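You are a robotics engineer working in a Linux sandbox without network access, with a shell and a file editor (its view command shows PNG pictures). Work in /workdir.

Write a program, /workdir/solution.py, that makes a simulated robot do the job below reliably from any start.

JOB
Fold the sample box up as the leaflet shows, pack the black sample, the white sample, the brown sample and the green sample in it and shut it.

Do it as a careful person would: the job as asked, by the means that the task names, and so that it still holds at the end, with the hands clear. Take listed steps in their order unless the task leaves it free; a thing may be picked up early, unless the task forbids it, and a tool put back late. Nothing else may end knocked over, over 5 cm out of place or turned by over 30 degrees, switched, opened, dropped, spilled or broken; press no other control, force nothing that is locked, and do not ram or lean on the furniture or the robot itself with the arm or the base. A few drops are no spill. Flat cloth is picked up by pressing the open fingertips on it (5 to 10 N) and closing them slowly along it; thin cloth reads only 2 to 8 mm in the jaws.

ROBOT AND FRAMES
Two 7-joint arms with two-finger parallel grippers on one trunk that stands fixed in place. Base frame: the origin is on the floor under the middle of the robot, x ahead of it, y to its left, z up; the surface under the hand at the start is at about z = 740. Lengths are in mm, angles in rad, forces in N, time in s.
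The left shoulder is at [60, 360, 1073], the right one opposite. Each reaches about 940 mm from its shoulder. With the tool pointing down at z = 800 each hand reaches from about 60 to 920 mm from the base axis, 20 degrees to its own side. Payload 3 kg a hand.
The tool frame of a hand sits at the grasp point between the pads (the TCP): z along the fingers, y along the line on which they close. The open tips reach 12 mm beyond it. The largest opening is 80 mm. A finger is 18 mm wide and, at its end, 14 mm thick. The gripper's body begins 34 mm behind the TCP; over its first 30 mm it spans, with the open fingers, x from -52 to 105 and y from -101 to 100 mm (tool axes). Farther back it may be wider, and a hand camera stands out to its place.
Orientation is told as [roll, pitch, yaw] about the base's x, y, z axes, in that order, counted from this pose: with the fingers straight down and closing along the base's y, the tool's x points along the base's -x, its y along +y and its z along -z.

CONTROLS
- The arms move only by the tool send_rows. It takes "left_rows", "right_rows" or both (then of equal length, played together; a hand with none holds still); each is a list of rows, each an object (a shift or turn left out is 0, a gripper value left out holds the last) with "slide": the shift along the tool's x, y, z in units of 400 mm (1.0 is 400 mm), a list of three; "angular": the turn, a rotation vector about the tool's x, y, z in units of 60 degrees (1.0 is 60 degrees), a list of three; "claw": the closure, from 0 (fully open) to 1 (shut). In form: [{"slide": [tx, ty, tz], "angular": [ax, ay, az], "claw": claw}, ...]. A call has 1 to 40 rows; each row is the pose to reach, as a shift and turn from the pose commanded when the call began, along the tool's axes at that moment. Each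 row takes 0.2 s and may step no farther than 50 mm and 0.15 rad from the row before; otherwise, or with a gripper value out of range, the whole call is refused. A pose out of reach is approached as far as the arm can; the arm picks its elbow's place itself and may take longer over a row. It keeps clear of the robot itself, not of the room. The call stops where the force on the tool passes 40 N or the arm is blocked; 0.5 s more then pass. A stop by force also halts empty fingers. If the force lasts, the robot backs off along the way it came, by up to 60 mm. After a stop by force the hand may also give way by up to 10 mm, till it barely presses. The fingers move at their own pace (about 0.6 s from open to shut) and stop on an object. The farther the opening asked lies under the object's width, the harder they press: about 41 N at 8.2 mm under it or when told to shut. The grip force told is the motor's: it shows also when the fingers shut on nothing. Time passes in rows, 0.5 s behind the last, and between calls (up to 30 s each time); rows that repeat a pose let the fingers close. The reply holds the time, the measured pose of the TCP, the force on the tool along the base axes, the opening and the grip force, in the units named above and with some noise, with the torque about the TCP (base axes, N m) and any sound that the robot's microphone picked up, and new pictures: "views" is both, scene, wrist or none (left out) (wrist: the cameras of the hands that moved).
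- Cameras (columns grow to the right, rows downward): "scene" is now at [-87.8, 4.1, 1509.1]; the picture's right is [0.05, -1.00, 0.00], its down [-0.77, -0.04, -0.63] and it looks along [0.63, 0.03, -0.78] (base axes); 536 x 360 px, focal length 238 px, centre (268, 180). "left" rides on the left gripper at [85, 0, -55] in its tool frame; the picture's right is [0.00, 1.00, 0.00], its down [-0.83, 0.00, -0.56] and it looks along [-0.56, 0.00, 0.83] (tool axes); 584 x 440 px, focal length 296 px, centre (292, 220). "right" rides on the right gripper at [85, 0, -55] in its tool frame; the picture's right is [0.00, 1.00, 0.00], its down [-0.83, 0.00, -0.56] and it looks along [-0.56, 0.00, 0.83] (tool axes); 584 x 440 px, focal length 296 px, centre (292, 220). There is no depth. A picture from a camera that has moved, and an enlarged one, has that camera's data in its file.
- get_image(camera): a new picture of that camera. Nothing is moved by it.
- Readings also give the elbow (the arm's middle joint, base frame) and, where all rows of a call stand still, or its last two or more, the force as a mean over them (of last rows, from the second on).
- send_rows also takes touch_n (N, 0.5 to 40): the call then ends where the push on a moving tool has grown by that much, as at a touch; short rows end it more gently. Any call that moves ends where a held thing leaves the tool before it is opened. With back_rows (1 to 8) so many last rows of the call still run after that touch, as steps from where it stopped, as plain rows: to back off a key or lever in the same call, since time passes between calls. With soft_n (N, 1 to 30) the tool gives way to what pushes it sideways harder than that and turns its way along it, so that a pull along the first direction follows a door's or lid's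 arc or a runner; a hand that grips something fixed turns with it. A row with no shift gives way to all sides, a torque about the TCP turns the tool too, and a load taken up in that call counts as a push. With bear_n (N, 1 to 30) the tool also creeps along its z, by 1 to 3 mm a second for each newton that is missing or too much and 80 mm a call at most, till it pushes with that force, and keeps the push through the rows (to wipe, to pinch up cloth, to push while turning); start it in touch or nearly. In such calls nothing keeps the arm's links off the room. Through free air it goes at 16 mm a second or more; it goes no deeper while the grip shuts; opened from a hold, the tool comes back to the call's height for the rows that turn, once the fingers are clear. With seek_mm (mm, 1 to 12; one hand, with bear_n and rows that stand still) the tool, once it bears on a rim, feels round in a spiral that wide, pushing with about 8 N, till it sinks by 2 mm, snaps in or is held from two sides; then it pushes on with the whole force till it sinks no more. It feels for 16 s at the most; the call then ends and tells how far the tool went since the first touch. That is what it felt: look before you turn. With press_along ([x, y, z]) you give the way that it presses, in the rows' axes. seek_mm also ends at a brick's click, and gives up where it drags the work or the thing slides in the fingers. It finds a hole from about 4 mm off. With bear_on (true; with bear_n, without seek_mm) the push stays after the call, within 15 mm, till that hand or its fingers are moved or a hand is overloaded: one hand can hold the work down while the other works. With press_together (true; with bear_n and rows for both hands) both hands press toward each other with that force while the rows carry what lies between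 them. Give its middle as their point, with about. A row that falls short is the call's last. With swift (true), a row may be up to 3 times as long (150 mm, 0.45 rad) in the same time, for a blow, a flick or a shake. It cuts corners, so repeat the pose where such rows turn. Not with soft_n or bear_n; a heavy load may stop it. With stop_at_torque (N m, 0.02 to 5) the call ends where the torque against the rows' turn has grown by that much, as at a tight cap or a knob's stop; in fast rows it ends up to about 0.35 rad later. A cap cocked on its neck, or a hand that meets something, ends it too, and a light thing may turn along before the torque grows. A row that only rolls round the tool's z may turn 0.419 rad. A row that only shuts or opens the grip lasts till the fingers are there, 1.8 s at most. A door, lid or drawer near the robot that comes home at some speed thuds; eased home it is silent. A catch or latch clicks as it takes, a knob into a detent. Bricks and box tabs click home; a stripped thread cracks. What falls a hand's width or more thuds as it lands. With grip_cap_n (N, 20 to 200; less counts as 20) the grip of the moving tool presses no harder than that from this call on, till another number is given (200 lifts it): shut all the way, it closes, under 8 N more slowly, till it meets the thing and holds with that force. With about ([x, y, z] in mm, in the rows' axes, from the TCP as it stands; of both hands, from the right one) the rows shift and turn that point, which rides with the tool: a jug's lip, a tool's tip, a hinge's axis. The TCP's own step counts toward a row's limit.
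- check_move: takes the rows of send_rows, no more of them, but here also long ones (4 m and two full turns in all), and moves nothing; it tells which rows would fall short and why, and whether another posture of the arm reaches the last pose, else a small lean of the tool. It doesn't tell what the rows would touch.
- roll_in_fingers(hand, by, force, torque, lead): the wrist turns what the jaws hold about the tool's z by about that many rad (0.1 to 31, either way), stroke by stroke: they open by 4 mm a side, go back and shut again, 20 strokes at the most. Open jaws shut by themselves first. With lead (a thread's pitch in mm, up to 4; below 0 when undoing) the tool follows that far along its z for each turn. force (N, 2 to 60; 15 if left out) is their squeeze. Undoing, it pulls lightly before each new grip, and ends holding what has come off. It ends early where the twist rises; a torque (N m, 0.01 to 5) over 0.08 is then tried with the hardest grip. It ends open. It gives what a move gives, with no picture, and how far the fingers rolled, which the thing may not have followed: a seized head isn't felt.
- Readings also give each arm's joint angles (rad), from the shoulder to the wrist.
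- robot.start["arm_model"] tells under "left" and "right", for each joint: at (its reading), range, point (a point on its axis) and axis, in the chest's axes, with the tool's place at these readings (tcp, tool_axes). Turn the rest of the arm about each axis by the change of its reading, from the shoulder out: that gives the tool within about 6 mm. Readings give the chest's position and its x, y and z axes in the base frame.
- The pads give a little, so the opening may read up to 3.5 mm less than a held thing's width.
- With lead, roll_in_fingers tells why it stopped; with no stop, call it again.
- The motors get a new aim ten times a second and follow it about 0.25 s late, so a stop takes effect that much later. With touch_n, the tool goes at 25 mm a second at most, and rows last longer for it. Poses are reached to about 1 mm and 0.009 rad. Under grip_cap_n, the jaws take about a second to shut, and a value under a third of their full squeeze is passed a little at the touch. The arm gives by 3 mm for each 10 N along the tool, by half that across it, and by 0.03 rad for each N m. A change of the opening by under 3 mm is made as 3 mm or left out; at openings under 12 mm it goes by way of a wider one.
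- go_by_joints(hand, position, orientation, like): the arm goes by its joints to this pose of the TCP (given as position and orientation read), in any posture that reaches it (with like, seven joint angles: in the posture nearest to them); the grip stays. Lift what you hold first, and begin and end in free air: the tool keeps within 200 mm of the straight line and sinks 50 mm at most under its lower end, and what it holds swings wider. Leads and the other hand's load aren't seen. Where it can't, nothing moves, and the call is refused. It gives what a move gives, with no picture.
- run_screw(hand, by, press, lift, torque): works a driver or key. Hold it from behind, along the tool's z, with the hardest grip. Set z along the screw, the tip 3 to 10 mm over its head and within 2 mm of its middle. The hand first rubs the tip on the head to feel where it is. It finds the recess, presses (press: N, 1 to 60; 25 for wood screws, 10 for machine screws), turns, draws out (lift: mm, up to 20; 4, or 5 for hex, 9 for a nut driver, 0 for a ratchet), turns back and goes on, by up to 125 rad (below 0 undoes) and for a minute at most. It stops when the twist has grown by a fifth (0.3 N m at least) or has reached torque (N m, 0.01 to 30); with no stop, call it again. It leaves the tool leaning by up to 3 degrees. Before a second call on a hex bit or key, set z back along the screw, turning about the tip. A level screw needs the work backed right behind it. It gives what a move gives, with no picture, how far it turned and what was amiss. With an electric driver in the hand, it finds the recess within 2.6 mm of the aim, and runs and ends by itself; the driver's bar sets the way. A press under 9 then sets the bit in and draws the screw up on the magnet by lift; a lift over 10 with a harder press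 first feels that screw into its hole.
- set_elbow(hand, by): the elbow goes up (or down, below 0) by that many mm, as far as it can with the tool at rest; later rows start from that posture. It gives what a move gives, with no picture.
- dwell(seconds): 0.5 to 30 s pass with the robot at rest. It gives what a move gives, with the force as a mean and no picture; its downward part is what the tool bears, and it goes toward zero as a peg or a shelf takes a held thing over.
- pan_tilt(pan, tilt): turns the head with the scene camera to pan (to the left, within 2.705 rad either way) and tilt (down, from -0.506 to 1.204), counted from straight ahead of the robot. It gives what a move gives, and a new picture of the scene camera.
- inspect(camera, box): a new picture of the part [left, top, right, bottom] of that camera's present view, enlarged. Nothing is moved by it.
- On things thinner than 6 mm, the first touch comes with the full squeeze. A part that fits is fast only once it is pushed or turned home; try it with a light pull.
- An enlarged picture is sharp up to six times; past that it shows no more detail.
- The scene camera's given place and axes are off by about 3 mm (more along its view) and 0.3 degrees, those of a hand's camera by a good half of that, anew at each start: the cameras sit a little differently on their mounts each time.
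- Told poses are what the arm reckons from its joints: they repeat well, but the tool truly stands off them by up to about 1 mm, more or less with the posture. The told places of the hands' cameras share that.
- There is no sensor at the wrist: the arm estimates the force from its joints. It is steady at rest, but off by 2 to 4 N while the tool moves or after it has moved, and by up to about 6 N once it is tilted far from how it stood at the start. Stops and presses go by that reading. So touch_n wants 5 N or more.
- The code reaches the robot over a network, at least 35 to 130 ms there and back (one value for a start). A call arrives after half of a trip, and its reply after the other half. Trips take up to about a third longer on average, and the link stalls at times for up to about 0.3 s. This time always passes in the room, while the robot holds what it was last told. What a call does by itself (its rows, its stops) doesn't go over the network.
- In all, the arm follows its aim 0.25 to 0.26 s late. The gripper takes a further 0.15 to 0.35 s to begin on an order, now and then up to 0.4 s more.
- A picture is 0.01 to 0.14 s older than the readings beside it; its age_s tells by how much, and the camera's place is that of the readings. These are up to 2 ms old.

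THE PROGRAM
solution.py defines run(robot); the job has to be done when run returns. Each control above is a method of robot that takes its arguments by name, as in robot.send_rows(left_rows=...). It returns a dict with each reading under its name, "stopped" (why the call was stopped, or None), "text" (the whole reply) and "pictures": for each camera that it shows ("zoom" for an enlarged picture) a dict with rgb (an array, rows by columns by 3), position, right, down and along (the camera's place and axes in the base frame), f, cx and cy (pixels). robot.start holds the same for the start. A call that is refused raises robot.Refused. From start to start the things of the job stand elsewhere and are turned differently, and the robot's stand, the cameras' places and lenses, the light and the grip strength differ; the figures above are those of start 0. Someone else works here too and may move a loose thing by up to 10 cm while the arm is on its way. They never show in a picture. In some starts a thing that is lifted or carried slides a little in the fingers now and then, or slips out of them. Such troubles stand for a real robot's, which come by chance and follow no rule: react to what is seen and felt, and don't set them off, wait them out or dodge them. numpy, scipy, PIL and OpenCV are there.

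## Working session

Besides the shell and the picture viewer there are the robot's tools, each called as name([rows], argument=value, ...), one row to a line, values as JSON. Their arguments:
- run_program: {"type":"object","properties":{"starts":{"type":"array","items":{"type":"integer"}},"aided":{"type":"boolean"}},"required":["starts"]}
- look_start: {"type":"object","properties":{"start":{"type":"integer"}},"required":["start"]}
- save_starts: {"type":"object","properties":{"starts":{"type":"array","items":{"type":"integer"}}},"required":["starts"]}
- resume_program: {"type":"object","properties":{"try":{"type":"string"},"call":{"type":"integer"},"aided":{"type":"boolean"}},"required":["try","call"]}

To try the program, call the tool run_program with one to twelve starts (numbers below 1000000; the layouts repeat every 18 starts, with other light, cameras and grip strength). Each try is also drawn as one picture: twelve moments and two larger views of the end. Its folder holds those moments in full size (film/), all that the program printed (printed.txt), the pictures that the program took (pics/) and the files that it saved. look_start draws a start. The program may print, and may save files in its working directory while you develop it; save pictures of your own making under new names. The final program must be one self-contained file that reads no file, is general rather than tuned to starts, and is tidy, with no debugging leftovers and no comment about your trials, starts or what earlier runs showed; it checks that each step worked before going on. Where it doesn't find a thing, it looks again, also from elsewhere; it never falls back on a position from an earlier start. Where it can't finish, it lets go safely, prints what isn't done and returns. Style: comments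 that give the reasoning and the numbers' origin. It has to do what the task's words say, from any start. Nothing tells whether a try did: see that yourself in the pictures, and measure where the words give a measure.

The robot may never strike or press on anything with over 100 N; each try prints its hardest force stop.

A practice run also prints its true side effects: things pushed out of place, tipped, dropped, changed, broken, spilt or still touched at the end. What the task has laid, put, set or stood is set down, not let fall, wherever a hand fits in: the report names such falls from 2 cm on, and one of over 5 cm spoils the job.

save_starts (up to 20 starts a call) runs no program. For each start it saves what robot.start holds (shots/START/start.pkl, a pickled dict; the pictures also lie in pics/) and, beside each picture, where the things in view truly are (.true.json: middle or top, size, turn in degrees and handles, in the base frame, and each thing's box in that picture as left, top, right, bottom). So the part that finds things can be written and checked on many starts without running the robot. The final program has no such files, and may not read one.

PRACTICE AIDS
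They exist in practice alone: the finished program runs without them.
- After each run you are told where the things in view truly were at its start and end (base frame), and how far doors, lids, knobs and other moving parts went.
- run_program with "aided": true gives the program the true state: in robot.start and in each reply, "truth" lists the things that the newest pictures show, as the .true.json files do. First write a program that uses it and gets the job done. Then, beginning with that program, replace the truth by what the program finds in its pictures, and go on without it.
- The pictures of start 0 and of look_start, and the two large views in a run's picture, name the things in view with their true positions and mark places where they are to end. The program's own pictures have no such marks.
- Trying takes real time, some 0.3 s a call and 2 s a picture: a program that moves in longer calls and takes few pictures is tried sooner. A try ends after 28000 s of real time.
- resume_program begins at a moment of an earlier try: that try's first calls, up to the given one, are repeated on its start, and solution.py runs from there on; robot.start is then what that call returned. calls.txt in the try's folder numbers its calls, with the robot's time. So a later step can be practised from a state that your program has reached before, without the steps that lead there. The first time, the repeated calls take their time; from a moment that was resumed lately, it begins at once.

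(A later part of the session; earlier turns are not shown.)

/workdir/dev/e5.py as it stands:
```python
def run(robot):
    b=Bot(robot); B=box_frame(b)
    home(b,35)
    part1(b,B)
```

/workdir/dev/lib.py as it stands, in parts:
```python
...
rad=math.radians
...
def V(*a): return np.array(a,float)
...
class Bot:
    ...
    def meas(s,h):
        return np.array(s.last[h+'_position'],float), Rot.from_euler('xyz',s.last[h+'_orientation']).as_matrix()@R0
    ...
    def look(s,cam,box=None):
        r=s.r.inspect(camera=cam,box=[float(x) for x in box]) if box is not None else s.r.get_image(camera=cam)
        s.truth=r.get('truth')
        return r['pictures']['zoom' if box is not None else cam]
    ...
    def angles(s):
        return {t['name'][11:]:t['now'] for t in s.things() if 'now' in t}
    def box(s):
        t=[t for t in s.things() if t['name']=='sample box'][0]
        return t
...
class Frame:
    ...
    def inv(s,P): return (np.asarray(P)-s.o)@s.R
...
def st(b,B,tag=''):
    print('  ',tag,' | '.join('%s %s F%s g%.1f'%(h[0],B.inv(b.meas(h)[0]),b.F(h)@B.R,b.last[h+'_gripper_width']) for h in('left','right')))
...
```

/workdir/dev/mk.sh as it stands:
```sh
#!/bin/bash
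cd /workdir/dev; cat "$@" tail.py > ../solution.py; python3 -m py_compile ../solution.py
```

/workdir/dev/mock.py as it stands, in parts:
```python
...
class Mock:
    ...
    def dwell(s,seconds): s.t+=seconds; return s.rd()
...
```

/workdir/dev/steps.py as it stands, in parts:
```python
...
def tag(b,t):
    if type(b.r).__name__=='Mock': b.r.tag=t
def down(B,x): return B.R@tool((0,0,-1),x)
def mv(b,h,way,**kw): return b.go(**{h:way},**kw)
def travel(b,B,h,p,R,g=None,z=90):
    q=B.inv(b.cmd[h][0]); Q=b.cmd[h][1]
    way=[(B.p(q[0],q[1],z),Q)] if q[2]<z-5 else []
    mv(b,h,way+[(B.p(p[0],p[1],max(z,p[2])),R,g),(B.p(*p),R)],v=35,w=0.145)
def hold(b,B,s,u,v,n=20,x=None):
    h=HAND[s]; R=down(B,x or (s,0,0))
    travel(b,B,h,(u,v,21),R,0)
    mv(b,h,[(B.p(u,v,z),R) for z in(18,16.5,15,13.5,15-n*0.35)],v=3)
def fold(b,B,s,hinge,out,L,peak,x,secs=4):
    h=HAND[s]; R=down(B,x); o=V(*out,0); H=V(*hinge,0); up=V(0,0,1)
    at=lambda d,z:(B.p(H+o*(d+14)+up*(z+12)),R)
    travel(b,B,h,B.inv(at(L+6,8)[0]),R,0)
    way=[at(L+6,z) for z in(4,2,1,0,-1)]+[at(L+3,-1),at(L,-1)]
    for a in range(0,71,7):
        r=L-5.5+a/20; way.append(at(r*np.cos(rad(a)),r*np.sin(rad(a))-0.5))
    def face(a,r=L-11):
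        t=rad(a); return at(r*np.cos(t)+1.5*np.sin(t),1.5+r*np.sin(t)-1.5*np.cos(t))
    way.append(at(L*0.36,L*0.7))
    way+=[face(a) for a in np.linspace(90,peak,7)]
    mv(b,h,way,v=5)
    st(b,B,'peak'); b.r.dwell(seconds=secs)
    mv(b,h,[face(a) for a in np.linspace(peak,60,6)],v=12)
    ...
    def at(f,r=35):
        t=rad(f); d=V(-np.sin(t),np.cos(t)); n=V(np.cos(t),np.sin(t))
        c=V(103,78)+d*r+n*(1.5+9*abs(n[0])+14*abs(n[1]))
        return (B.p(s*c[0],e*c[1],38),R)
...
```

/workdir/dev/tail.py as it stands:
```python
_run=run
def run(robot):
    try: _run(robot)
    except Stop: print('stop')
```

resume_program(try="017_start16", call=5, aided=true)

```text
start 16: the program ran to its end; ended at 33 s after 17 calls; force stops 1, the hardest at 40 N; side effects: sample box is still touched; picture: runs/018_start16/film.png
truly, at the start (base frame, mm): sample box middle [426.0, 20.0, 741.0], turned -92.0 degrees; sample middle [435.0, -222.0, 762.0], turned -98.0 degrees; sample box inside top [428.0, 20.0, 743.0], turned -92.0 degrees; sample middle [512.0, -236.0, 762.0], turned -105.0 degrees; sample middle [589.0, -250.0, 762.0], turned -103.0 degrees; sample middle [665.0, -265.0, 762.0], turned -96.0 degrees; sample board middle [550.0, -243.0, 746.0], turned -101.0 degrees; sample box left lid wing middle [634.0, 127.0, 741.0], turned to 0.0 degrees (shut 90.0, open 0.0); sample box lid middle [627.0, 14.0, 741.0], turned to 0.0 degrees (shut 90.0, open 0.0); sample box lid flap middle [721.0, 11.0, 741.0], turned to 0.0 degrees (shut 90.0, open 0.0); sample box left back ear middle [532.0, 140.0, 741.0], turned to 0.0 degrees (shut 90.0, open 0.0); sample box right side middle [422.0, -103.0, 741.0], turned to 0.0 degrees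 (shut 90.0, open 0.0); sample box back wall middle [529.0, 17.0, 741.0], turned to -0.0 degrees (shut 90.0, open 0.0); sample box right front ear middle [317.0, -99.0, 741.0], turned to -0.0 degrees (shut 90.0, open 0.0); box leaflet middle [741.0, 409.0, 873.0], turned -82.0 degrees; sample box right back ear middle [525.0, -106.0, 741.0], turned to 0.0 degrees (shut 90.0, open 0.0)
truly, at the end (base frame, mm): sample box middle [426.0, 20.0, 741.0], turned -92.0 degrees; sample middle [435.0, -222.0, 762.0], turned -98.0 degrees; sample box inside top [428.0, 20.0, 743.0], turned -92.0 degrees; sample middle [665.0, -265.0, 762.0], turned -96.0 degrees; sample box right side middle [422.0, -103.0, 742.0], turned to 1.4 degrees (shut 90.0, open 0.0); sample box left side middle [431.0, 143.0, 742.0], turned to 0.0 degrees (shut 90.0, open 0.0); sample box left back ear middle [533.0, 139.0, 742.0], turned to 0.0 degrees (shut 90.0, open 0.0); sample box right front ear middle [316.0, -99.0, 742.0], turned to 0.0 degrees (shut 90.0, open 0.0); sample box back wall middle [529.0, 16.0, 741.0], turned to 0.0 degrees (shut 90.0, open 0.0); sample box right back ear middle [524.0, -106.0, 742.0], turned to 0.0 degrees (shut 90.0, open 0.0); sample box left front ear middle [325.0, 147.0, 742.0], turned to 0.0 degrees (shut 90.0, open 0.0); sample box front wall middle [323.0, 24.0, 742.0], turned to 0.0 degrees (shut 90.0, open 0.0); sample box wall top middle [298.0, 25.0, 742.0], turned to -0.0 degrees (shut 90.0, open 0.0); sample board middle [550.0, -243.0, 746.0], turned -101.0 degrees; sample box inner wall middle [274.0, 25.0, 742.0], turned to -0.0 degrees (shut 90.0, open 0.0); sample box left lid wing middle [634.0, 126.0, 742.0], turned to 0.0 degrees (shut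 90.0, open 0.0)
truly, parts that move: sample box left lid wing turns from 90 (shut) to 0 (open) degrees: 0 at the start, 0 to 0 on the way, 0 at the end; sample box lid turns from 90 (shut) to 0 (open) degrees: 0 at the start, 0 to 0 on the way, -0 at the end; sample box lid flap turns from 90 (shut) to 0 (open) degrees: 0 at the start, 0 to 0 on the way, 0 at the end; sample box left back ear turns from 90 (shut) to 0 (open) degrees: 0 at the start, 0 to 0 on the way, 0 at the end; sample box right side turns from 90 (shut) to 0 (open) degrees: 0 at the start, 0 to 9.6 on the way, 1.4 at the end; sample box back wall turns from 90 (shut) to 0 (open) degrees: -0 at the start, -0 to -0 on the way, 0 at the end; sample box right front ear turns from 90 (shut) to 0 (open) degrees: -0 at the start, -0 to -0 on the way, 0 at the end; sample box right back ear turns from 90 (shut) to 0 (open) degrees: 0 at the start, 0 to 0 on the way, 0 at the end
   14 l [-69.3  20.6  14.6] F[-3.5 -1.8 22. ] g0.0 | r [156.5 -14.7  14.8] F[ 7.3 -0.4  1.3] g0.0
 {'right side': 8.6} box [ 0.  -0.3  1. ] -92.0 0    l [-69.4  20.6  14.6] F[-3.5 -1.8 22.2] g0.0 | r [155.4 -14.8  21. ] F[ 8.   1.  -2.7] g0.0
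   13.3 l [-69.3  20.7  14.6] F[-3.3 -1.7 22. ] g0.0 | r [156.4 -14.5  13.6] F[ 9.3 -1.2  1.7] g0.0
 {'right side': 9.4} box [ 0.  -0.3  1. ] -92.0 0    l [-69.4  20.7  14.6] F[-3.6 -1.7 22.4] g0.0 | r [155.4 -14.5  20.3] F[ 7.3 -0.8 -3.8] g0.0
   12.6 l [-69.3  20.8  14.6] F[-3.9 -2.  22.3] g0.0 | r [156.5 -14.1  13. ] F[7.4 1.7 1.9] g0.0
 {'right side': 9.6} box [ 0.  -0.3  2. ] -92.0 0    l [-69.4  20.8  14.6] F[-3.3 -1.5 20.7] g0.0 | r [155.1 -14.6  19.7] F[ 5.2  0.2 -1.6] g0.0
STOPPED stopped in row 3 (right hand): the force on the tool passed its limit at 40 N (the readings are from after the stop); the commanded pose is now the measured one
stop
```

```bash
cd /workdir/dev; python3 - <<'E'
s=open('steps.py').read()
s=s.replace("""    travel(b,B,h,B.inv(at(L+6,8)[0]),R,0)
    way=[at(L+6,z) for z in(4,2,1,0,-1)]+[at(L+3,-1),at(L,-1)]
""","""    travel(b,B,h,B.inv(at(L+5,6)[0]),R,0)
    mv(b,h,[at(L+5,z) for z in(3,2,1,0,-1,-2)],v=4)
    z0=B.inv(b.meas(h)[0])[2]-12; st(b,B,'table')
    H=H+up*z0
    way=[at(L+5,1.2),at(L,1.2)]
""").replace("r*np.sin(rad(a))-0.5))","max(1.2,r*np.sin(rad(a))+0.5)))")
open('steps.py','w').write(s)
E
./mk.sh lib.py steps.py e5.py
```

```text
(no output)
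```

run_program(starts=[16], aided=true)

```text
start 16: the program ran to its end; ended at 112 s after 37 calls; force stops 0; side effects: none; picture: runs/019_start16/film.png
truly, at the start (base frame, mm): sample box middle [426.0, 20.0, 741.0], turned -92.0 degrees; sample middle [435.0, -222.0, 762.0], turned -98.0 degrees; sample box inside top [428.0, 20.0, 743.0], turned -92.0 degrees; sample middle [512.0, -236.0, 762.0], turned -105.0 degrees; sample middle [589.0, -250.0, 762.0], turned -103.0 degrees; sample middle [665.0, -265.0, 762.0], turned -96.0 degrees; sample board middle [550.0, -243.0, 746.0], turned -101.0 degrees; sample box left lid wing middle [634.0, 127.0, 741.0], turned to 0.0 degrees (shut 90.0, open 0.0); sample box lid middle [627.0, 14.0, 741.0], turned to 0.0 degrees (shut 90.0, open 0.0); sample box lid flap middle [721.0, 11.0, 741.0], turned to 0.0 degrees (shut 90.0, open 0.0); sample box left back ear middle [532.0, 140.0, 741.0], turned to 0.0 degrees (shut 90.0, open 0.0); sample box right side middle [422.0, -103.0, 741.0], turned to 0.0 degrees (shut 90.0, open 0.0); sample box back wall middle [529.0, 17.0, 741.0], turned to -0.0 degrees (shut 90.0, open 0.0); sample box right front ear middle [317.0, -99.0, 741.0], turned to -0.0 degrees (shut 90.0, open 0.0); box leaflet middle [741.0, 409.0, 873.0], turned -82.0 degrees; sample box right back ear middle [525.0, -106.0, 741.0], turned to 0.0 degrees (shut 90.0, open 0.0)
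truly, at the end (base frame, mm): sample box middle [427.0, 20.0, 742.0], turned -92.0 degrees; sample middle [435.0, -222.0, 762.0], turned -98.0 degrees; sample box inside top [429.0, 20.0, 743.0], turned -92.0 degrees; sample middle [589.0, -250.0, 762.0], turned -103.0 degrees; sample middle [665.0, -265.0, 762.0], turned -96.0 degrees; sample box left side middle [431.0, 126.0, 763.0], turned to 77.9 degrees (shut 90.0, open 0.0); sample box right front ear middle [318.0, -99.0, 746.0], turned to 0.0 degrees (shut 90.0, open 0.0); sample box left back ear middle [512.0, 100.0, 767.0], turned to 80.8 degrees (shut 90.0, open 0.0); sample box left front ear middle [347.0, 103.0, 768.0], turned to 81.0 degrees (shut 90.0, open 0.0); sample box right side middle [423.0, -102.0, 746.0], turned to 12.2 degrees (shut 90.0, open 0.0); sample box wall top middle [299.0, 25.0, 742.0], turned to -0.0 degrees (shut 90.0, open 0.0); sample box inner wall middle [275.0, 25.0, 742.0], turned to -0.0 degrees (shut 90.0, open 0.0); sample box front wall middle [324.0, 24.0, 742.0], turned to 0.0 degrees (shut 90.0, open 0.0); sample box left lid wing middle [635.0, 127.0, 742.0], turned to 0.1 degrees (shut 90.0, open 0.0); sample box back wall middle [530.0, 17.0, 742.0], turned to -0.0 degrees (shut 90.0, open 0.0); sample box right back ear middle [526.0, -105.0, 746.0], turned to 0.0 degrees (shut 90.0, open 0.0)
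truly, parts that move: sample box left lid wing turns from 90 (shut) to 0 (open) degrees: 0 at the start, 0 to 0.1 on the way, 0.1 at the end; sample box lid turns from 90 (shut) to 0 (open) degrees: 0 at the start, 0 to 0 on the way, -0 at the end; sample box lid flap turns from 90 (shut) to 0 (open) degrees: 0 at the start, 0 to 0 on the way, 0 at the end; sample box left back ear turns from 90 (shut) to 0 (open) degrees: 0 at the start, -8.1 to 140.9 on the way, 80.8 at the end; sample box right side turns from 90 (shut) to 0 (open) degrees: 0 at the start, 0 to 12.2 on the way, 12.2 at the end; sample box back wall turns from 90 (shut) to 0 (open) degrees: -0 at the start, -0 to -0 on the way, -0 at the end; sample box right front ear turns from 90 (shut) to 0 (open) degrees: -0 at the start, -0 to -0 on the way, 0 at the end; sample box right back ear turns from 90 (shut) to 0 (open) degrees: 0 at the start, 0 to 0 on the way, 0 at the end
   table l [-69.1  20.8  14.6] F[-4.1 -2.5 22.8] g0.0 | r [164.2 -16.3  12.9] F[-0.8 -1.1  6.5] g0.0
   peak l [-69.1  20.9  14.6] F[-3.9 -2.9 23.4] g0.0 | r [ 89.9 -16.3  36.7] F[0.5 1.7 1.8] g0.0
   table l [-163.3  -14.2   12. ] F[-1.6 -0.3 10. ] g0.0 | r [69.5 18.8 15.9] F[ 4.5 -2.4 17.8] g0.0
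   peak l [-91.1 -14.1  36.3] F[-4.9  0.   7.8] g0.0 | r [69.7 19.  15.9] F[ 5.  -2.  18.1] g0.0
   peak l [-68.9  60.3  37.9] F[0.6 0.7 1.5] g0.0 | r [69.2 19.4 15.7] F[ 4.5 -2.  18.4] g0.0
   peak l [-68.7 -57.8  37.4] F[ 0.2 -1.5  1.2] g0.0 | r [68.8 19.6 15.7] F[ 3.5 -1.5 17.9] g0.0
   peak l [-69.3  11.   14.6] F[-3.3 -3.9 22.4] g0.0 | r [68.9 57.6 39.4] F[-0.3  1.5  0.8] g0.0
   peak l [-69.   11.3  14.6] F[-2.2 -3.5 21.9] g0.0 | r [ 69.3 -60.   39.6] F[ 0.5  0.  -0.3] g0.0
## ears [-0.  1.  2.] -92.0 0 {'left side': 77.9, 'right front ear': 0.0, 'left back ear': 80.8, 'left front ear': 81.0, 'right side': 12.2, 'wall top': -0.0, 'inner wall': -0.0, 'front wall': 0.0, 'left lid wing': 0.1, 'back wall': -0.0}
```

```bash
cd /workdir/dev; python3 - <<'E'
s=open('steps.py').read()
i=s.index("    way=[at(L+5,1.2)"); j=s.index("    def face(a")
s=s[:i]+"""    mv(b,h,[at(L+5,1.0),at(L-6,1.0)],v=3)
    d=(B.inv(b.meas(h)[0])-H)@o-14; st(b,B,'edge %.1f'%d)
    H=H+o*(d+1.5-L); r=L-6.5; way=[]
    for a in range(0,71,7):
        r=L-6.5+max(0,a-35)/12; way.append(at(r*np.cos(rad(a)),max(1.0,r*np.sin(rad(a))+0.5)))
"""+s[j:]
open('steps.py','w').write(s)
E
./mk.sh lib.py steps.py e5.py
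```

```text
(no output)
```

run_program(starts=[16], aided=true)

```text
start 16: the program ran to its end; ended at 113 s after 39 calls; force stops 0; side effects: none; picture: runs/020_start16/film.png
truly, at the start (base frame, mm): sample box middle [426.0, 20.0, 741.0], turned -92.0 degrees; sample middle [435.0, -222.0, 762.0], turned -98.0 degrees; sample box inside top [428.0, 20.0, 743.0], turned -92.0 degrees; sample middle [512.0, -236.0, 762.0], turned -105.0 degrees; sample middle [589.0, -250.0, 762.0], turned -103.0 degrees; sample middle [665.0, -265.0, 762.0], turned -96.0 degrees; sample board middle [550.0, -243.0, 746.0], turned -101.0 degrees; sample box left lid wing middle [634.0, 127.0, 741.0], turned to 0.0 degrees (shut 90.0, open 0.0); sample box lid middle [627.0, 14.0, 741.0], turned to 0.0 degrees (shut 90.0, open 0.0); sample box lid flap middle [721.0, 11.0, 741.0], turned to 0.0 degrees (shut 90.0, open 0.0); sample box left back ear middle [532.0, 140.0, 741.0], turned to 0.0 degrees (shut 90.0, open 0.0); sample box right side middle [422.0, -103.0, 741.0], turned to 0.0 degrees (shut 90.0, open 0.0); sample box back wall middle [529.0, 17.0, 741.0], turned to -0.0 degrees (shut 90.0, open 0.0); sample box right front ear middle [317.0, -99.0, 741.0], turned to -0.0 degrees (shut 90.0, open 0.0); box leaflet middle [741.0, 409.0, 873.0], turned -82.0 degrees; sample box right back ear middle [525.0, -106.0, 741.0], turned to 0.0 degrees (shut 90.0, open 0.0)
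truly, at the end (base frame, mm): sample box middle [428.0, 20.0, 742.0], turned -92.0 degrees; sample middle [435.0, -222.0, 762.0], turned -98.0 degrees; sample box inside top [429.0, 20.0, 743.0], turned -92.0 degrees; sample middle [589.0, -250.0, 762.0], turned -103.0 degrees; sample middle [665.0, -265.0, 762.0], turned -96.0 degrees; sample box left side middle [431.0, 126.0, 763.0], turned to 78.1 degrees (shut 90.0, open 0.0); sample box right front ear middle [342.0, -58.0, 769.0], turned to 80.3 degrees (shut 90.0, open 0.0); sample box left back ear middle [512.0, 100.0, 767.0], turned to 80.8 degrees (shut 90.0, open 0.0); sample box left front ear middle [347.0, 102.0, 768.0], turned to 81.0 degrees (shut 90.0, open 0.0); sample box right side middle [424.0, -86.0, 763.0], turned to 76.6 degrees (shut 90.0, open 0.0); sample box wall top middle [299.0, 24.0, 742.0], turned to -0.0 degrees (shut 90.0, open 0.0); sample box inner wall middle [275.0, 25.0, 742.0], turned to -0.0 degrees (shut 90.0, open 0.0); sample box front wall middle [324.0, 23.0, 742.0], turned to 0.0 degrees (shut 90.0, open 0.0); sample box left lid wing middle [635.0, 128.0, 742.0], turned to 0.0 degrees (shut 90.0, open 0.0); sample box back wall middle [531.0, 17.0, 742.0], turned to -0.0 degrees (shut 90.0, open 0.0); sample box right back ear middle [506.0, -65.0, 768.0], turned to 83.8 degrees (shut 90.0, open 0.0)
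truly, parts that move: sample box left lid wing turns from 90 (shut) to 0 (open) degrees: 0 at the start, 0 to 0 on the way, 0 at the end; sample box lid turns from 90 (shut) to 0 (open) degrees: 0 at the start, 0 to 0 on the way, -0 at the end; sample box lid flap turns from 90 (shut) to 0 (open) degrees: 0 at the start, 0 to 0 on the way, 0 at the end; sample box left back ear turns from 90 (shut) to 0 (open) degrees: 0 at the start, -8.2 to 140.6 on the way, 80.8 at the end; sample box right side turns from 90 (shut) to 0 (open) degrees: 0 at the start, 0 to 135.7 on the way, 76.6 at the end; sample box back wall turns from 90 (shut) to 0 (open) degrees: -0 at the start, -0 to -0 on the way, -0 at the end; sample box right front ear turns from 90 (shut) to 0 (open) degrees: -0 at the start, -2.8 to 139.9 on the way, 80.3 at the end; sample box right back ear turns from 90 (shut) to 0 (open) degrees: 0 at the start, -2.8 to 145.8 on the way, 83.8 at the end
   table l [-69.3  20.8  14.6] F[-3.7 -2.8 23.6] g0.0 | r [163.7 -16.5  12.9] F[0.3 1.2 5.6] g0.0
   edge 40.9 l [-69.2  20.8  14.6] F[-3.5 -2.2 22. ] g0.0 | r [156.2 -16.9  14.6] F[9.3 0.4 1.4] g0.0
   peak l [-70.5  21.4  14.7] F[-6.  -3.2 22.1] g0.0 | r [ 88.4 -15.6  39. ] F[3.2 0.8 5.3] g0.0
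   table l [-164.   -14.8   12. ] F[-3.2 -4.  12.5] g0.0 | r [69.3 18.9 15.8] F[ 4.2 -1.6 20.5] g0.0
   edge 41.7 l [-157.   -14.5   12.4] F[-13.2  -1.5   3.4] g0.0 | r [70.  19.2 15.9] F[ 6.3 -0.9 20.7] g0.0
   peak l [-90.  -14.   36.2] F[-5.3 -0.5  8.2] g0.0 | r [70.9 19.6 15.7] F[ 7.3 -0.2 20.8] g0.0
   peak l [-68.7  60.2  38.2] F[0.8 0.4 1.3] g0.0 | r [70.  19.7 15.8] F[ 5.6  0.7 20.4] g0.0
   peak l [-68.7 -57.7  37.1] F[ 0.  -1.   0.4] g0.0 | r [69.6 19.6 15.8] F[ 4.9  0.9 19.6] g0.0
   peak l [-69.2  11.5  14.7] F[-3.5 -3.  21.9] g0.0 | r [69.  57.4 38.9] F[-0.5  2.8  0.4] g0.0
   peak l [-69.   11.7  14.7] F[-3.1 -2.1 22.1] g0.0 | r [ 68.7 -60.2  39.7] F[-0.6 -0.3 -0.6] g0.0
## ears [-0.1  2.   2. ] -92.0 0 {'left side': 78.1, 'right front ear': 80.3, 'left back ear': 80.8, 'left front ear': 81.0, 'right side': 76.6, 'wall top': -0.0, 'inner wall': -0.0, 'front wall': 0.0, 'left lid wing': 0.0, 'back wall': -0.0}
```

```bash
cd /workdir/dev; tail -3 ../runs/020_start16/calls.txt; cat >> steps.py <<'E'
def e2(a): return V(np.cos(rad(a)),np.sin(rad(a)))
def roll(b,B,u=30,dbg=True):
    h='right'; R=down(B,(1,0,0)); G=32; z0=0
    N=['front wall','wall top','inner wall','left side','right side','left front ear','right front ear']
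    def A(t):
        if dbg:
            b.look('right'); a=b.angles(); x=b.box(); print(t,[a.get(n) for n in N],B.inv(x['centre']),x['yaw'],x['tilt'],end=''); st(b,B)
    at=lambda x,z,g=G:(B.p(u,-81.5-x-14-G/2,z+12+z0),R,g)
    travel(b,B,h,B.inv(at(96,6)[0]),R,G)
    mv(b,h,[at(96,z) for z in(3,2,1,0,-1,-2)],v=4)
    z0=B.inv(b.meas(h)[0])[2]-12; st(b,B,'table')
    mv(b,h,[at(96,1),at(85.5,1)],v=3)
    d=-81.5-B.inv(b.meas(h)[0])[1]-14-G/2; st(b,B,'edge %.1f'%d)
    def tip(a,c,over=3.5):
        p=43*e2(a)+7*e2(a+c)+(40.8-over)*e2(a+2*c); return at(p[0]+d+2.5-90.8-1.5,max(1,p[1]+0.5))
    mv(b,h,[tip(*x) for x in[(0,0),(0,4),(1,8),(4,13),(8,17)]],v=5); A('8,17')
    mv(b,h,[tip(*x) for x in[(15,21),(24,24)]],v=5); A('24,24')
    mv(b,h,[tip(33,26,5),tip(42,26,8)],v=5); A('42,26')
    mv(b,h,[at(30,58),at(18,56)],v=6); A('18,56')
    mv(b,h,[at(-5,56)],v=6); A('-5,56')
    return locals()
E
cat > e7.py <<'E'
def run(robot):
    b=Bot(robot); B=Frame(427.7,20,-92)
    hold(b,B,-1,-45,40,x=(-np.sin(rad(35)),np.cos(rad(35)),0)); tag(b,'roll')
    roll(b,B)
E
./mk.sh lib.py steps.py e7.py
```

```text
37 111.0 s send_rows
38 113.2 s send_rows
39 113.3 s inspect
```

resume_program(try="020_start16", call=38, aided=true)

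```text
start 16: the program ran to its end; ended at 134 s after 15 calls; force stops 0; side effects: sample box is still touched; picture: runs/021_start16/film.png
truly, at the start (base frame, mm): sample box middle [426.0, 20.0, 741.0], turned -92.0 degrees; sample middle [435.0, -222.0, 762.0], turned -98.0 degrees; sample box inside top [428.0, 20.0, 743.0], turned -92.0 degrees; sample middle [512.0, -236.0, 762.0], turned -105.0 degrees; sample middle [589.0, -250.0, 762.0], turned -103.0 degrees; sample middle [665.0, -265.0, 762.0], turned -96.0 degrees; sample board middle [550.0, -243.0, 746.0], turned -101.0 degrees; sample box left lid wing middle [634.0, 127.0, 741.0], turned to 0.0 degrees (shut 90.0, open 0.0); sample box lid middle [627.0, 14.0, 741.0], turned to 0.0 degrees (shut 90.0, open 0.0); sample box lid flap middle [721.0, 11.0, 741.0], turned to 0.0 degrees (shut 90.0, open 0.0); sample box left back ear middle [532.0, 140.0, 741.0], turned to 0.0 degrees (shut 90.0, open 0.0); sample box right side middle [422.0, -103.0, 741.0], turned to 0.0 degrees (shut 90.0, open 0.0); sample box back wall middle [529.0, 17.0, 741.0], turned to -0.0 degrees (shut 90.0, open 0.0); sample box right front ear middle [317.0, -99.0, 741.0], turned to -0.0 degrees (shut 90.0, open 0.0); box leaflet middle [741.0, 409.0, 873.0], turned -82.0 degrees; sample box right back ear middle [525.0, -106.0, 741.0], turned to 0.0 degrees (shut 90.0, open 0.0)
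truly, at the end (base frame, mm): sample box middle [430.0, 20.0, 741.0], turned -91.0 degrees; sample box inside top [432.0, 19.0, 743.0], turned -91.0 degrees; sample middle [665.0, -265.0, 762.0], turned -96.0 degrees; sample box left back ear middle [514.0, 100.0, 767.0], turned to 80.8 degrees (shut 90.0, open 0.0); sample box right front ear middle [346.0, -59.0, 769.0], turned to 80.3 degrees (shut 90.0, open 0.0); sample box front wall middle [327.0, 22.0, 742.0], turned to 0.0 degrees (shut 90.0, open 0.0); sample box left side middle [433.0, 125.0, 763.0], turned to 78.1 degrees (shut 90.0, open 0.0); sample box wall top middle [302.0, 22.0, 742.0], turned to 12.5 degrees (shut 90.0, open 0.0); sample box back wall middle [534.0, 17.0, 741.0], turned to 0.0 degrees (shut 90.0, open 0.0); sample box inner wall middle [278.0, 23.0, 747.0], turned to -1.3 degrees (shut 90.0, open 0.0); sample box left front ear middle [350.0, 101.0, 768.0], turned to 81.0 degrees (shut 90.0, open 0.0); sample box right side middle [428.0, -87.0, 763.0], turned to 76.6 degrees (shut 90.0, open 0.0); sample box lid middle [632.0, 15.0, 742.0], turned to -0.0 degrees (shut 90.0, open 0.0); sample box left lid wing middle [637.0, 128.0, 742.0], turned to 0.0 degrees (shut 90.0, open 0.0); sample box right lid wing middle [632.0, -98.0, 742.0], turned to 0.0 degrees (shut 90.0, open 0.0); sample box lid flap middle [725.0, 13.0, 742.0], turned to 0.0 degrees (shut 90.0, open 0.0)
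truly, parts that move: sample box left lid wing turns from 90 (shut) to 0 (open) degrees: 0 at the start, 0 to 0 on the way, 0 at the end; sample box lid turns from 90 (shut) to 0 (open) degrees: 0 at the start, 0 to 0 on the way, -0 at the end; sample box lid flap turns from 90 (shut) to 0 (open) degrees: 0 at the start, 0 to 0 on the way, 0 at the end; sample box left back ear turns from 90 (shut) to 0 (open) degrees: 0 at the start, -8.2 to 140.6 on the way, 80.8 at the end; sample box right side turns from 90 (shut) to 0 (open) degrees: 0 at the start, 0 to 135.7 on the way, 76.6 at the end; sample box back wall turns from 90 (shut) to 0 (open) degrees: -0 at the start, -0 to -0 on the way, 0 at the end; sample box right front ear turns from 90 (shut) to 0 (open) degrees: -0 at the start, -2.8 to 139.9 on the way, 80.3 at the end; sample box right back ear turns from 90 (shut) to 0 (open) degrees: 0 at the start, -2.8 to 145.8 on the way, 83.8 at the end
   table l [-44.6  40.3  14.6] F[-2.3 -3.9 20.1] g0.0 | r [  30.5 -207.9   12.7] F[ 2.2 -1.6  8.6] g31.4
   edge 88.6 l [-44.7  41.4  14.7] F[-0.7 -0.8 19.1] g0.0 | r [  31.2 -200.1   13. ] F[ 1.8 -7.5  1.6] g30.7
8,17 [11.0, 11.5, 10.4, 78.1, 76.6, 81.0, 80.3] [-0.1  2.3  1. ] -91.0 0    l [-44.4  42.5  14.6] F[-0.1  2.1 18.3] g0.0 | r [  31.5 -190.6   45.9] F[ 2.1 -8.4  1.6] g30.3
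24,24 [0.0, 12.5, -1.3, 78.1, 76.6, 81.0, 80.3] [-0.1  3.3  1. ] -91.0 0    l [-44.4  42.6  14.6] F[-0.1  1.8 18.8] g0.0 | r [  30.5 -165.1   70.9] F[-0.1  2.  -0.1] g31.8
42,26 [0.0, 12.5, -1.3, 78.1, 76.6, 81.0, 80.3] [-0.1  2.3  1. ] -91.0 0    l [-44.4  42.6  14.6] F[-0.1  1.6 18.8] g0.0 | r [  30.7 -142.4   80.4] F[-0.1  0.3 -0.4] g31.8
18,56 [0.0, 12.5, -1.3, 78.1, 76.6, 81.0, 80.3] [-0.1  2.3  1. ] -91.0 0    l [-44.3  42.5  14.6] F[-0.4  1.7 18.9] g0.0 | r [  30.3 -129.8   68. ] F[-0.3 -0.5  0.4] g31.8
-5,56 [0.0, 12.5, -1.3, 78.1, 76.6, 81.0, 80.3] [-0.1  2.3  1. ] -91.0 0    l [-44.3  42.5  14.6] F[-0.2  1.6 19. ] g0.0 | r [  30.4 -106.2   68.6] F[-0.6 -0.5  1.3] g31.8
```

```bash
cd /workdir/dev; tail -3 ../runs/021_start16/calls.txt; cat > e7.py <<'E'
def run(robot):
    b=Bot(robot); B=Frame(429.5,20,-91.5); b.cmd['left']=(b.cmd['left'][0]-V(0,0,6.6),b.cmd['left'][1])
    u=30; h='right'; R=down(B,(1,0,0)); G=32; z0=0.7
    N=['front wall','wall top','inner wall','left side','right side','left front ear','right front ear']
    def A(t):
        b.look('right'); a=b.angles(); x=b.box(); print(t,[a.get(n) for n in N],B.inv(x['centre']),x['yaw'],x['tilt'],end=''); st(b,B)
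    at=lambda x,z,g=G:(B.p(u,-81.5-x-12-G/2,z+12+z0),R,g)
    mv(b,h,[at(98,40),at(98,8)],v=30); mv(b,h,[at(96,3),at(92,2),at(86,2)],v=4); A('in')
    for w in([(82,15),(76,30)],[(68,42),(60,50)],[(41,58)],[(22,58)],[(-3,56)],[(-9,56)]):
        mv(b,h,[at(*x) for x in w],v=6); A(w[-1])
E
./mk.sh lib.py steps.py e7.py
```

```text
51 132.1 s get_image
52 133.6 s send_rows
53 133.6 s get_image
```

resume_program(try="021_start16", call=52, aided=true)

```text
start 16: the program ran to its end; ended at 146 s after 15 calls; force stops 0; side effects: sample box is still touched; sample box inner is still touched; picture: runs/022_start16/film.png
truly, at the start (base frame, mm): sample box middle [426.0, 20.0, 741.0], turned -92.0 degrees; sample middle [435.0, -222.0, 762.0], turned -98.0 degrees; sample box inside top [428.0, 20.0, 743.0], turned -92.0 degrees; sample middle [512.0, -236.0, 762.0], turned -105.0 degrees; sample middle [589.0, -250.0, 762.0], turned -103.0 degrees; sample middle [665.0, -265.0, 762.0], turned -96.0 degrees; sample board middle [550.0, -243.0, 746.0], turned -101.0 degrees; sample box left lid wing middle [634.0, 127.0, 741.0], turned to 0.0 degrees (shut 90.0, open 0.0); sample box lid middle [627.0, 14.0, 741.0], turned to 0.0 degrees (shut 90.0, open 0.0); sample box lid flap middle [721.0, 11.0, 741.0], turned to 0.0 degrees (shut 90.0, open 0.0); sample box left back ear middle [532.0, 140.0, 741.0], turned to 0.0 degrees (shut 90.0, open 0.0); sample box right side middle [422.0, -103.0, 741.0], turned to 0.0 degrees (shut 90.0, open 0.0); sample box back wall middle [529.0, 17.0, 741.0], turned to -0.0 degrees (shut 90.0, open 0.0); sample box right front ear middle [317.0, -99.0, 741.0], turned to -0.0 degrees (shut 90.0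, open 0.0); box leaflet middle [741.0, 409.0, 873.0], turned -82.0 degrees; sample box right back ear middle [525.0, -106.0, 741.0], turned to 0.0 degrees (shut 90.0, open 0.0)
truly, at the end (base frame, mm): sample box middle [431.0, 19.0, 741.0], turned -91.0 degrees; sample middle [435.0, -222.0, 762.0], turned -98.0 degrees; sample box inside top [432.0, 19.0, 743.0], turned -91.0 degrees; sample box inner wall middle [349.0, 21.0, 790.0], turned to 8.6 degrees (shut 90.0, open 0.0); sample box wall top middle [327.0, 21.0, 779.0], turned to 90.1 degrees (shut 90.0, open 0.0); sample box left back ear middle [514.0, 100.0, 767.0], turned to 80.8 degrees (shut 90.0, open 0.0); sample box front wall middle [336.0, 21.0, 759.0], turned to 54.6 degrees (shut 90.0, open 0.0); sample box right front ear middle [351.0, -59.0, 769.0], turned to 90.8 degrees (shut 90.0, open 0.0); sample box left side middle [433.0, 125.0, 763.0], turned to 78.1 degrees (shut 90.0, open 0.0); sample box back wall middle [534.0, 17.0, 741.0], turned to 0.0 degrees (shut 90.0, open 0.0); sample box left front ear middle [353.0, 100.0, 768.0], turned to 88.6 degrees (shut 90.0, open 0.0); sample box right side middle [428.0, -87.0, 763.0], turned to 76.6 degrees (shut 90.0, open 0.0); sample box lid middle [632.0, 15.0, 742.0], turned to -0.0 degrees (shut 90.0, open 0.0); sample box lid flap middle [725.0, 13.0, 741.0], turned to 0.0 degrees (shut 90.0, open 0.0); sample board middle [550.0, -243.0, 746.0], turned -101.0 degrees; box leaflet middle [741.0, 409.0, 873.0], turned -82.0 degrees
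truly, parts that move: sample box left lid wing turns from 90 (shut) to 0 (open) degrees: 0 at the start, 0 to 0 on the way, 0 at the end; sample box lid turns from 90 (shut) to 0 (open) degrees: 0 at the start, 0 to 0 on the way, -0 at the end; sample box lid flap turns from 90 (shut) to 0 (open) degrees: 0 at the start, 0 to 0 on the way, 0 at the end; sample box left back ear turns from 90 (shut) to 0 (open) degrees: 0 at the start, 0 to 80.8 on the way, 80.8 at the end; sample box right side turns from 90 (shut) to 0 (open) degrees: 0 at the start, 0 to 76.6 on the way, 76.6 at the end; sample box back wall turns from 90 (shut) to 0 (open) degrees: -0 at the start, -0 to -0 on the way, 0 at the end; sample box right front ear turns from 90 (shut) to 0 (open) degrees: -0 at the start, -0 to 90.8 on the way, 90.8 at the end; sample box right back ear turns from 90 (shut) to 0 (open) degrees: 0 at the start, 0 to 83.8 on the way, 83.8 at the end
in [-0.0, 12.3, -0.8, 78.1, 76.6, 81.0, 80.3] [1.  0.5 1. ] -91.0 0    l [-44.1  41.1  14.6] F[ 0.2  1.8 18.6] g0.0 | r [  30.3 -198.9   14.9] F[ 0.3 -8.9  0.3] g30.7
(76, 30) [6.4, 29.5, 8.0, 78.1, 76.6, 81.0, 80.3] [1.  0.5 1. ] -91.0 0    l [-44.   41.2  14.6] F[ 0.1  2.2 18.4] g0.0 | r [  30.3 -188.2   42.2] F[ 1.  -4.7  1.5] g31.1
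(60, 50) [18.2, 38.3, 11.8, 78.1, 76.6, 81.0, 80.3] [1.  1.5 1. ] -91.0 0    l [-44.   41.3  14.6] F[ 0.3  1.9 18.7] g0.0 | r [  30.2 -170.8   62.5] F[-0.2 -3.8  0.2] g31.4
(41, 58) [23.3, 55.4, 12.1, 78.1, 76.6, 81.0, 80.3] [1.  1.5 1. ] -91.0 0    l [-44.   41.3  14.6] F[ 0.2  2.2 18.5] g0.0 | r [  30.5 -152.5   70.3] F[-0.4 -4.2  2.1] g31.4
(22, 58) [28.2, 76.8, 11.7, 78.1, 76.6, 81.0, 80.3] [1.  1.5 1. ] -91.0 0    l [-44.   41.3  14.6] F[ 0.2  1.9 18.7] g0.0 | r [  30.3 -133.3   71. ] F[-0.8 -1.7  0.9] g31.4
(-3, 56) [48.2, 90.7, 9.5, 78.1, 76.6, 82.3, 84.1] [1.  1.5 1. ] -91.0 0    l [-44.   41.3  14.6] F[ 0.2  2.  18.6] g0.0 | r [  30.  -107.3   69. ] F[-0.1 -3.3  4.1] g31.4
(-9, 56) [54.6, 90.1, 8.6, 78.1, 76.6, 88.6, 90.8] [1.  1.5 1. ] -91.0 0    l [-44.   41.3  14.6] F[-0.   1.7 19.1] g0.0 | r [  29.8 -101.6   68.9] F[-0.3 -1.8  3.9] g31.4
```

```bash
cd /workdir/dev; python3 - <<'E'
s=open('e7.py').read()
i=s.index("    for w in(")
s=s[:i]+"""    for w in([(80,8),(72,14),(62,20)],[(48,29),(35,40)],[(22,49),(8,54)],[(-6,54),(-14,51)],[(-26,56),(-36,54)],[(-41,46)],[(-42,38)],[(-42,26)],[(-42,15)]):
        mv(b,h,[at(*x) for x in w],v=6)
        if w[-1][0]==-14: robot.dwell(seconds=3)
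        A(w[-1])
    for g in(24,16,10,6):
        mv(b,h,[at(2-g-12,13,g)],v=6,hold=1); A(g)
    mv(b,h,[at(-3.5-12-12,13,24)],hold=1); mv(b,h,[at(-3.5-12-12,60,24)],v=20); A('out')
"""
open('e7.py','w').write(s)
E
./mk.sh lib.py steps.py e7.py
```

```text
(no output)
```

resume_program(try="021_start16", call=52, aided=true)

```text
start 16: the program ran to its end; ended at 139 s after 4 calls; force stops 1, the hardest at 84 N; side effects: sample box is still touched; picture: runs/023_start16/film.png
truly, at the start (base frame, mm): sample box middle [426.0, 20.0, 741.0], turned -92.0 degrees; sample middle [435.0, -222.0, 762.0], turned -98.0 degrees; sample box inside top [428.0, 20.0, 743.0], turned -92.0 degrees; sample middle [512.0, -236.0, 762.0], turned -105.0 degrees; sample middle [589.0, -250.0, 762.0], turned -103.0 degrees; sample middle [665.0, -265.0, 762.0], turned -96.0 degrees; sample board middle [550.0, -243.0, 746.0], turned -101.0 degrees; sample box left lid wing middle [634.0, 127.0, 741.0], turned to 0.0 degrees (shut 90.0, open 0.0); sample box lid middle [627.0, 14.0, 741.0], turned to 0.0 degrees (shut 90.0, open 0.0); sample box lid flap middle [721.0, 11.0, 741.0], turned to 0.0 degrees (shut 90.0, open 0.0); sample box left back ear middle [532.0, 140.0, 741.0], turned to 0.0 degrees (shut 90.0, open 0.0); sample box right side middle [422.0, -103.0, 741.0], turned to 0.0 degrees (shut 90.0, open 0.0); sample box back wall middle [529.0, 17.0, 741.0], turned to -0.0 degrees (shut 90.0, open 0.0); sample box right front ear middle [317.0, -99.0, 741.0], turned to -0.0 degrees (shut 90.0, open 0.0); box leaflet middle [741.0, 409.0, 873.0], turned -82.0 degrees; sample box right back ear middle [525.0, -106.0, 741.0], turned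 to 0.0 degrees (shut 90.0, open 0.0)
truly, at the end (base frame, mm): sample box middle [449.0, 21.0, 741.0], turned -90.0 degrees; sample box inside top [451.0, 21.0, 743.0], turned -90.0 degrees; sample box inner wall middle [298.0, 22.0, 749.0], turned to 0.9 degrees (shut 90.0, open 0.0); sample box left side middle [450.0, 127.0, 763.0], turned to 78.1 degrees (shut 90.0, open 0.0); sample box left back ear middle [532.0, 104.0, 767.0], turned to 80.6 degrees (shut 90.0, open 0.0); sample box wall top middle [321.0, 22.0, 743.0], turned to 14.3 degrees (shut 90.0, open 0.0); sample box back wall middle [553.0, 21.0, 742.0], turned to 0.2 degrees (shut 90.0, open 0.0); sample box front wall middle [346.0, 22.0, 742.0], turned to 0.5 degrees (shut 90.0, open 0.0); sample box left front ear middle [367.0, 101.0, 768.0], turned to 80.9 degrees (shut 90.0, open 0.0); sample box right back ear middle [530.0, -61.0, 768.0], turned to 83.6 degrees (shut 90.0, open 0.0); sample box right side middle [449.0, -85.0, 763.0], turned to 76.6 degrees (shut 90.0, open 0.0); sample box lid middle [651.0, 21.0, 742.0], turned to -0.2 degrees (shut 90.0, open 0.0); sample box right lid wing middle [653.0, -92.0, 742.0], turned to 0.0 degrees (shut 90.0, open 0.0); sample box lid flap middle [744.0, 21.0, 742.0], turned to 0.0 degrees (shut 90.0, open 0.0); sample board middle [550.0, -243.0, 746.0], turned -101.0 degrees; box leaflet middle [741.0, 409.0, 873.0], turned -82.0 degrees
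truly, parts that move: sample box left lid wing turns from 90 (shut) to 0 (open) degrees: 0 at the start, 0 to 0 on the way, 0 at the end; sample box lid turns from 90 (shut) to 0 (open) degrees: 0 at the start, -0.3 to 0 on the way, -0.2 at the end; sample box lid flap turns from 90 (shut) to 0 (open) degrees: 0 at the start, 0 to 0 on the way, 0 at the end; sample box left back ear turns from 90 (shut) to 0 (open) degrees: 0 at the start, 0 to 80.8 on the way, 80.6 at the end; sample box right side turns from 90 (shut) to 0 (open) degrees: 0 at the start, 0 to 76.6 on the way, 76.6 at the end; sample box back wall turns from 90 (shut) to 0 (open) degrees: -0 at the start, -0 to 0.2 on the way, 0.2 at the end; sample box right front ear turns from 90 (shut) to 0 (open) degrees: -0 at the start, -0 to 80.3 on the way, 80.3 at the end; sample box right back ear turns from 90 (shut) to 0 (open) degrees: 0 at the start, 0 to 83.6 on the way, 83.6 at the end
in [-0.0, 11.9, -0.7, 78.1, 76.6, 81.0, None] [1.  0.5 1. ] -91.0 0    l [-44.1  41.1  14.6] F[ 0.1  2.1 18.4] g0.0 | r [  30.3 -199.    14.5] F[ 0.4 -9.   0.2] g30.7
STOPPED stopped in row 6 (left hand): the force on the tool passed its limit at 84 N (the readings are from after the stop); the commanded pose is now the measured one
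stop
```

```bash
cd /workdir/dev; python3 - <<'E'
s=open('e7.py').read()
s=s.replace("[(80,8),(72,14),(62,20)],[(48,29),(35,40)],","[(82,15),(76,30),(68,42),(60,49)],[(48,47),(36,46)],")
s=s.replace("        mv(b,h,[at(*x) for x in w],v=6)\n","        mv(b,h,[at(*x) for x in w],v=5,touch_n=14)\n        if b.last['stopped']: A('stop'); return\n")
open('e7.py','w').write(s)
E
./mk.sh lib.py steps.py e7.py
```

```text
(no output)
```

resume_program(try="021_start16", call=52, aided=true)

```text
start 16: the program ran to its end; ended at 154 s after 18 calls; force stops 0; side effects: sample box is still touched; sample box inner is still touched; picture: runs/024_start16/film.png
truly, at the start (base frame, mm): sample box middle [426.0, 20.0, 741.0], turned -92.0 degrees; sample middle [435.0, -222.0, 762.0], turned -98.0 degrees; sample box inside top [428.0, 20.0, 743.0], turned -92.0 degrees; sample middle [512.0, -236.0, 762.0], turned -105.0 degrees; sample middle [589.0, -250.0, 762.0], turned -103.0 degrees; sample middle [665.0, -265.0, 762.0], turned -96.0 degrees; sample board middle [550.0, -243.0, 746.0], turned -101.0 degrees; sample box left lid wing middle [634.0, 127.0, 741.0], turned to 0.0 degrees (shut 90.0, open 0.0); sample box lid middle [627.0, 14.0, 741.0], turned to 0.0 degrees (shut 90.0, open 0.0); sample box lid flap middle [721.0, 11.0, 741.0], turned to 0.0 degrees (shut 90.0, open 0.0); sample box left back ear middle [532.0, 140.0, 741.0], turned to 0.0 degrees (shut 90.0, open 0.0); sample box right side middle [422.0, -103.0, 741.0], turned to 0.0 degrees (shut 90.0, open 0.0); sample box back wall middle [529.0, 17.0, 741.0], turned to -0.0 degrees (shut 90.0, open 0.0); sample box right front ear middle [317.0, -99.0, 741.0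], turned to -0.0 degrees (shut 90.0, open 0.0); box leaflet middle [741.0, 409.0, 873.0], turned -82.0 degrees; sample box right back ear middle [525.0, -106.0, 741.0], turned to 0.0 degrees (shut 90.0, open 0.0)
truly, at the end (base frame, mm): sample box middle [432.0, 19.0, 741.0], turned -91.0 degrees; sample middle [435.0, -222.0, 762.0], turned -98.0 degrees; sample box inside top [434.0, 19.0, 743.0], turned -91.0 degrees; sample box inner wall middle [372.0, 20.0, 786.0], turned to 6.7 degrees (shut 90.0, open 0.0); sample box wall top middle [347.0, 21.0, 784.0], turned to 91.0 degrees (shut 90.0, open 0.0); sample box front wall middle [347.0, 21.0, 763.0], turned to 80.6 degrees (shut 90.0, open 0.0); sample box left back ear middle [516.0, 96.0, 764.0], turned to 80.8 degrees (shut 90.0, open 0.0); sample box right front ear middle [365.0, -58.0, 764.0], turned to 117.0 degrees (shut 90.0, open 0.0); sample box left side middle [434.0, 122.0, 763.0], turned to 87.5 degrees (shut 90.0, open 0.0); sample box back wall middle [536.0, 17.0, 742.0], turned to 0.0 degrees (shut 90.0, open 0.0); sample box right side middle [431.0, -83.0, 763.0], turned to 87.3 degrees (shut 90.0, open 0.0); sample box left front ear middle [366.0, 98.0, 764.0], turned to 113.5 degrees (shut 90.0, open 0.0); sample box lid middle [634.0, 16.0, 742.0], turned to -0.0 degrees (shut 90.0, open 0.0); sample board middle [550.0, -243.0, 746.0], turned -101.0 degrees; box leaflet middle [741.0, 409.0, 873.0], turned -82.0 degrees
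truly, parts that move: sample box left lid wing turns from 90 (shut) to 0 (open) degrees: 0 at the start, 0 to 0 on the way, 0 at the end; sample box lid turns from 90 (shut) to 0 (open) degrees: 0 at the start, 0 to 0 on the way, -0 at the end; sample box lid flap turns from 90 (shut) to 0 (open) degrees: 0 at the start, 0 to 0 on the way, 0 at the end; sample box left back ear turns from 90 (shut) to 0 (open) degrees: 0 at the start, 0 to 80.8 on the way, 80.8 at the end; sample box right side turns from 90 (shut) to 0 (open) degrees: 0 at the start, 0 to 87.3 on the way, 87.3 at the end; sample box back wall turns from 90 (shut) to 0 (open) degrees: -0 at the start, -0 to -0 on the way, 0 at the end; sample box right front ear turns from 90 (shut) to 0 (open) degrees: -0 at the start, -0 to 122 on the way, 117 at the end; sample box right back ear turns from 90 (shut) to 0 (open) degrees: 0 at the start, 0 to 0 on the way, 0 at the end
in [-0.0, 11.9, -0.7, 78.1, 76.6, 81.0, None] [1.  0.5 1. ] -91.0 0    l [-44.1  41.1  14.6] F[ 0.1  2.1 18.4] g0.0 | r [  30.3 -199.    14.5] F[ 0.4 -9.   0.2] g30.7
(60, 49) [17.0, 39.2, 11.9, 78.1, 76.6, 81.0, 80.3] [1.  1.5 1. ] -91.0 0    l [-44.   41.3  14.6] F[ 0.2  2.2 18.4] g0.0 | r [  30.3 -171.3   61.4] F[ 0.6 -3.3  2.2] g31.4
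(36, 46) [8.5, 84.1, 11.5, 78.1, 76.6, 81.0, 80.3] [1.  1.5 1. ] -91.0 0    l [-44.   41.3  14.6] F[ 0.5  2.1 18.1] g0.0 | r [  29.9 -146.2   59.1] F[ 0.7 -2.6  2.5] g31.4
(8, 54) [32.4, 95.7, 9.3, 78.1, 76.6, 81.0, 80.3] [1.  1.5 1. ] -91.0 0    l [-44.   41.3  14.6] F[ 0.4  2.1 18.1] g0.0 | r [  29.9 -119.6   65.6] F[-0.3 -2.1 -0.5] g31.4
(-14, 51) [58.5, 95.8, 8.4, 79.6, 78.5, 104.9, 107.2] [1.  1.5 1. ] -91.0 0    l [-44.   41.3  14.6] F[ 0.3  2.1 18.5] g0.0 | r [ 29.9 -95.9  64.7] F[ 0.9 -1.5  6.3] g31.4
(-36, 54) [75.2, 87.3, 6.3, 81.4, 80.6, 108.9, 111.5] [1.  1.5 1. ] -91.0 0    l [-44.   41.3  14.6] F[ 0.4  2.2 17.9] g0.0 | r [ 29.8 -73.5  67. ] F[-1.2 -3.1  2.7] g31.8
(-41, 46) [82.3, 87.3, 6.9, 85.2, 84.9, 119.0, 122.0] [1.  1.5 1. ] -91.0 0    l [-44.   41.3  14.6] F[ 0.1  2.  18.7] g0.0 | r [ 29.6 -67.7  61.4] F[ 0.  -0.2  7.3] g32.2
STOPPED stopped in row 2 (right hand): the force on the tool changed by as much as was asked; the commanded pose now lies on the row's line, as far along as the tool got
stop [80.6, 91.0, 6.7, 87.5, 87.3, 113.5, 117.0] [0.9 2.5 1. ] -91.0 0    l [-44.2  41.   14.8] F[-0.  -2.   3.9] g0.0 | r [ 29.7 -66.8  60.1] F[ 1.2 -0.4  3.9] g31.8
```

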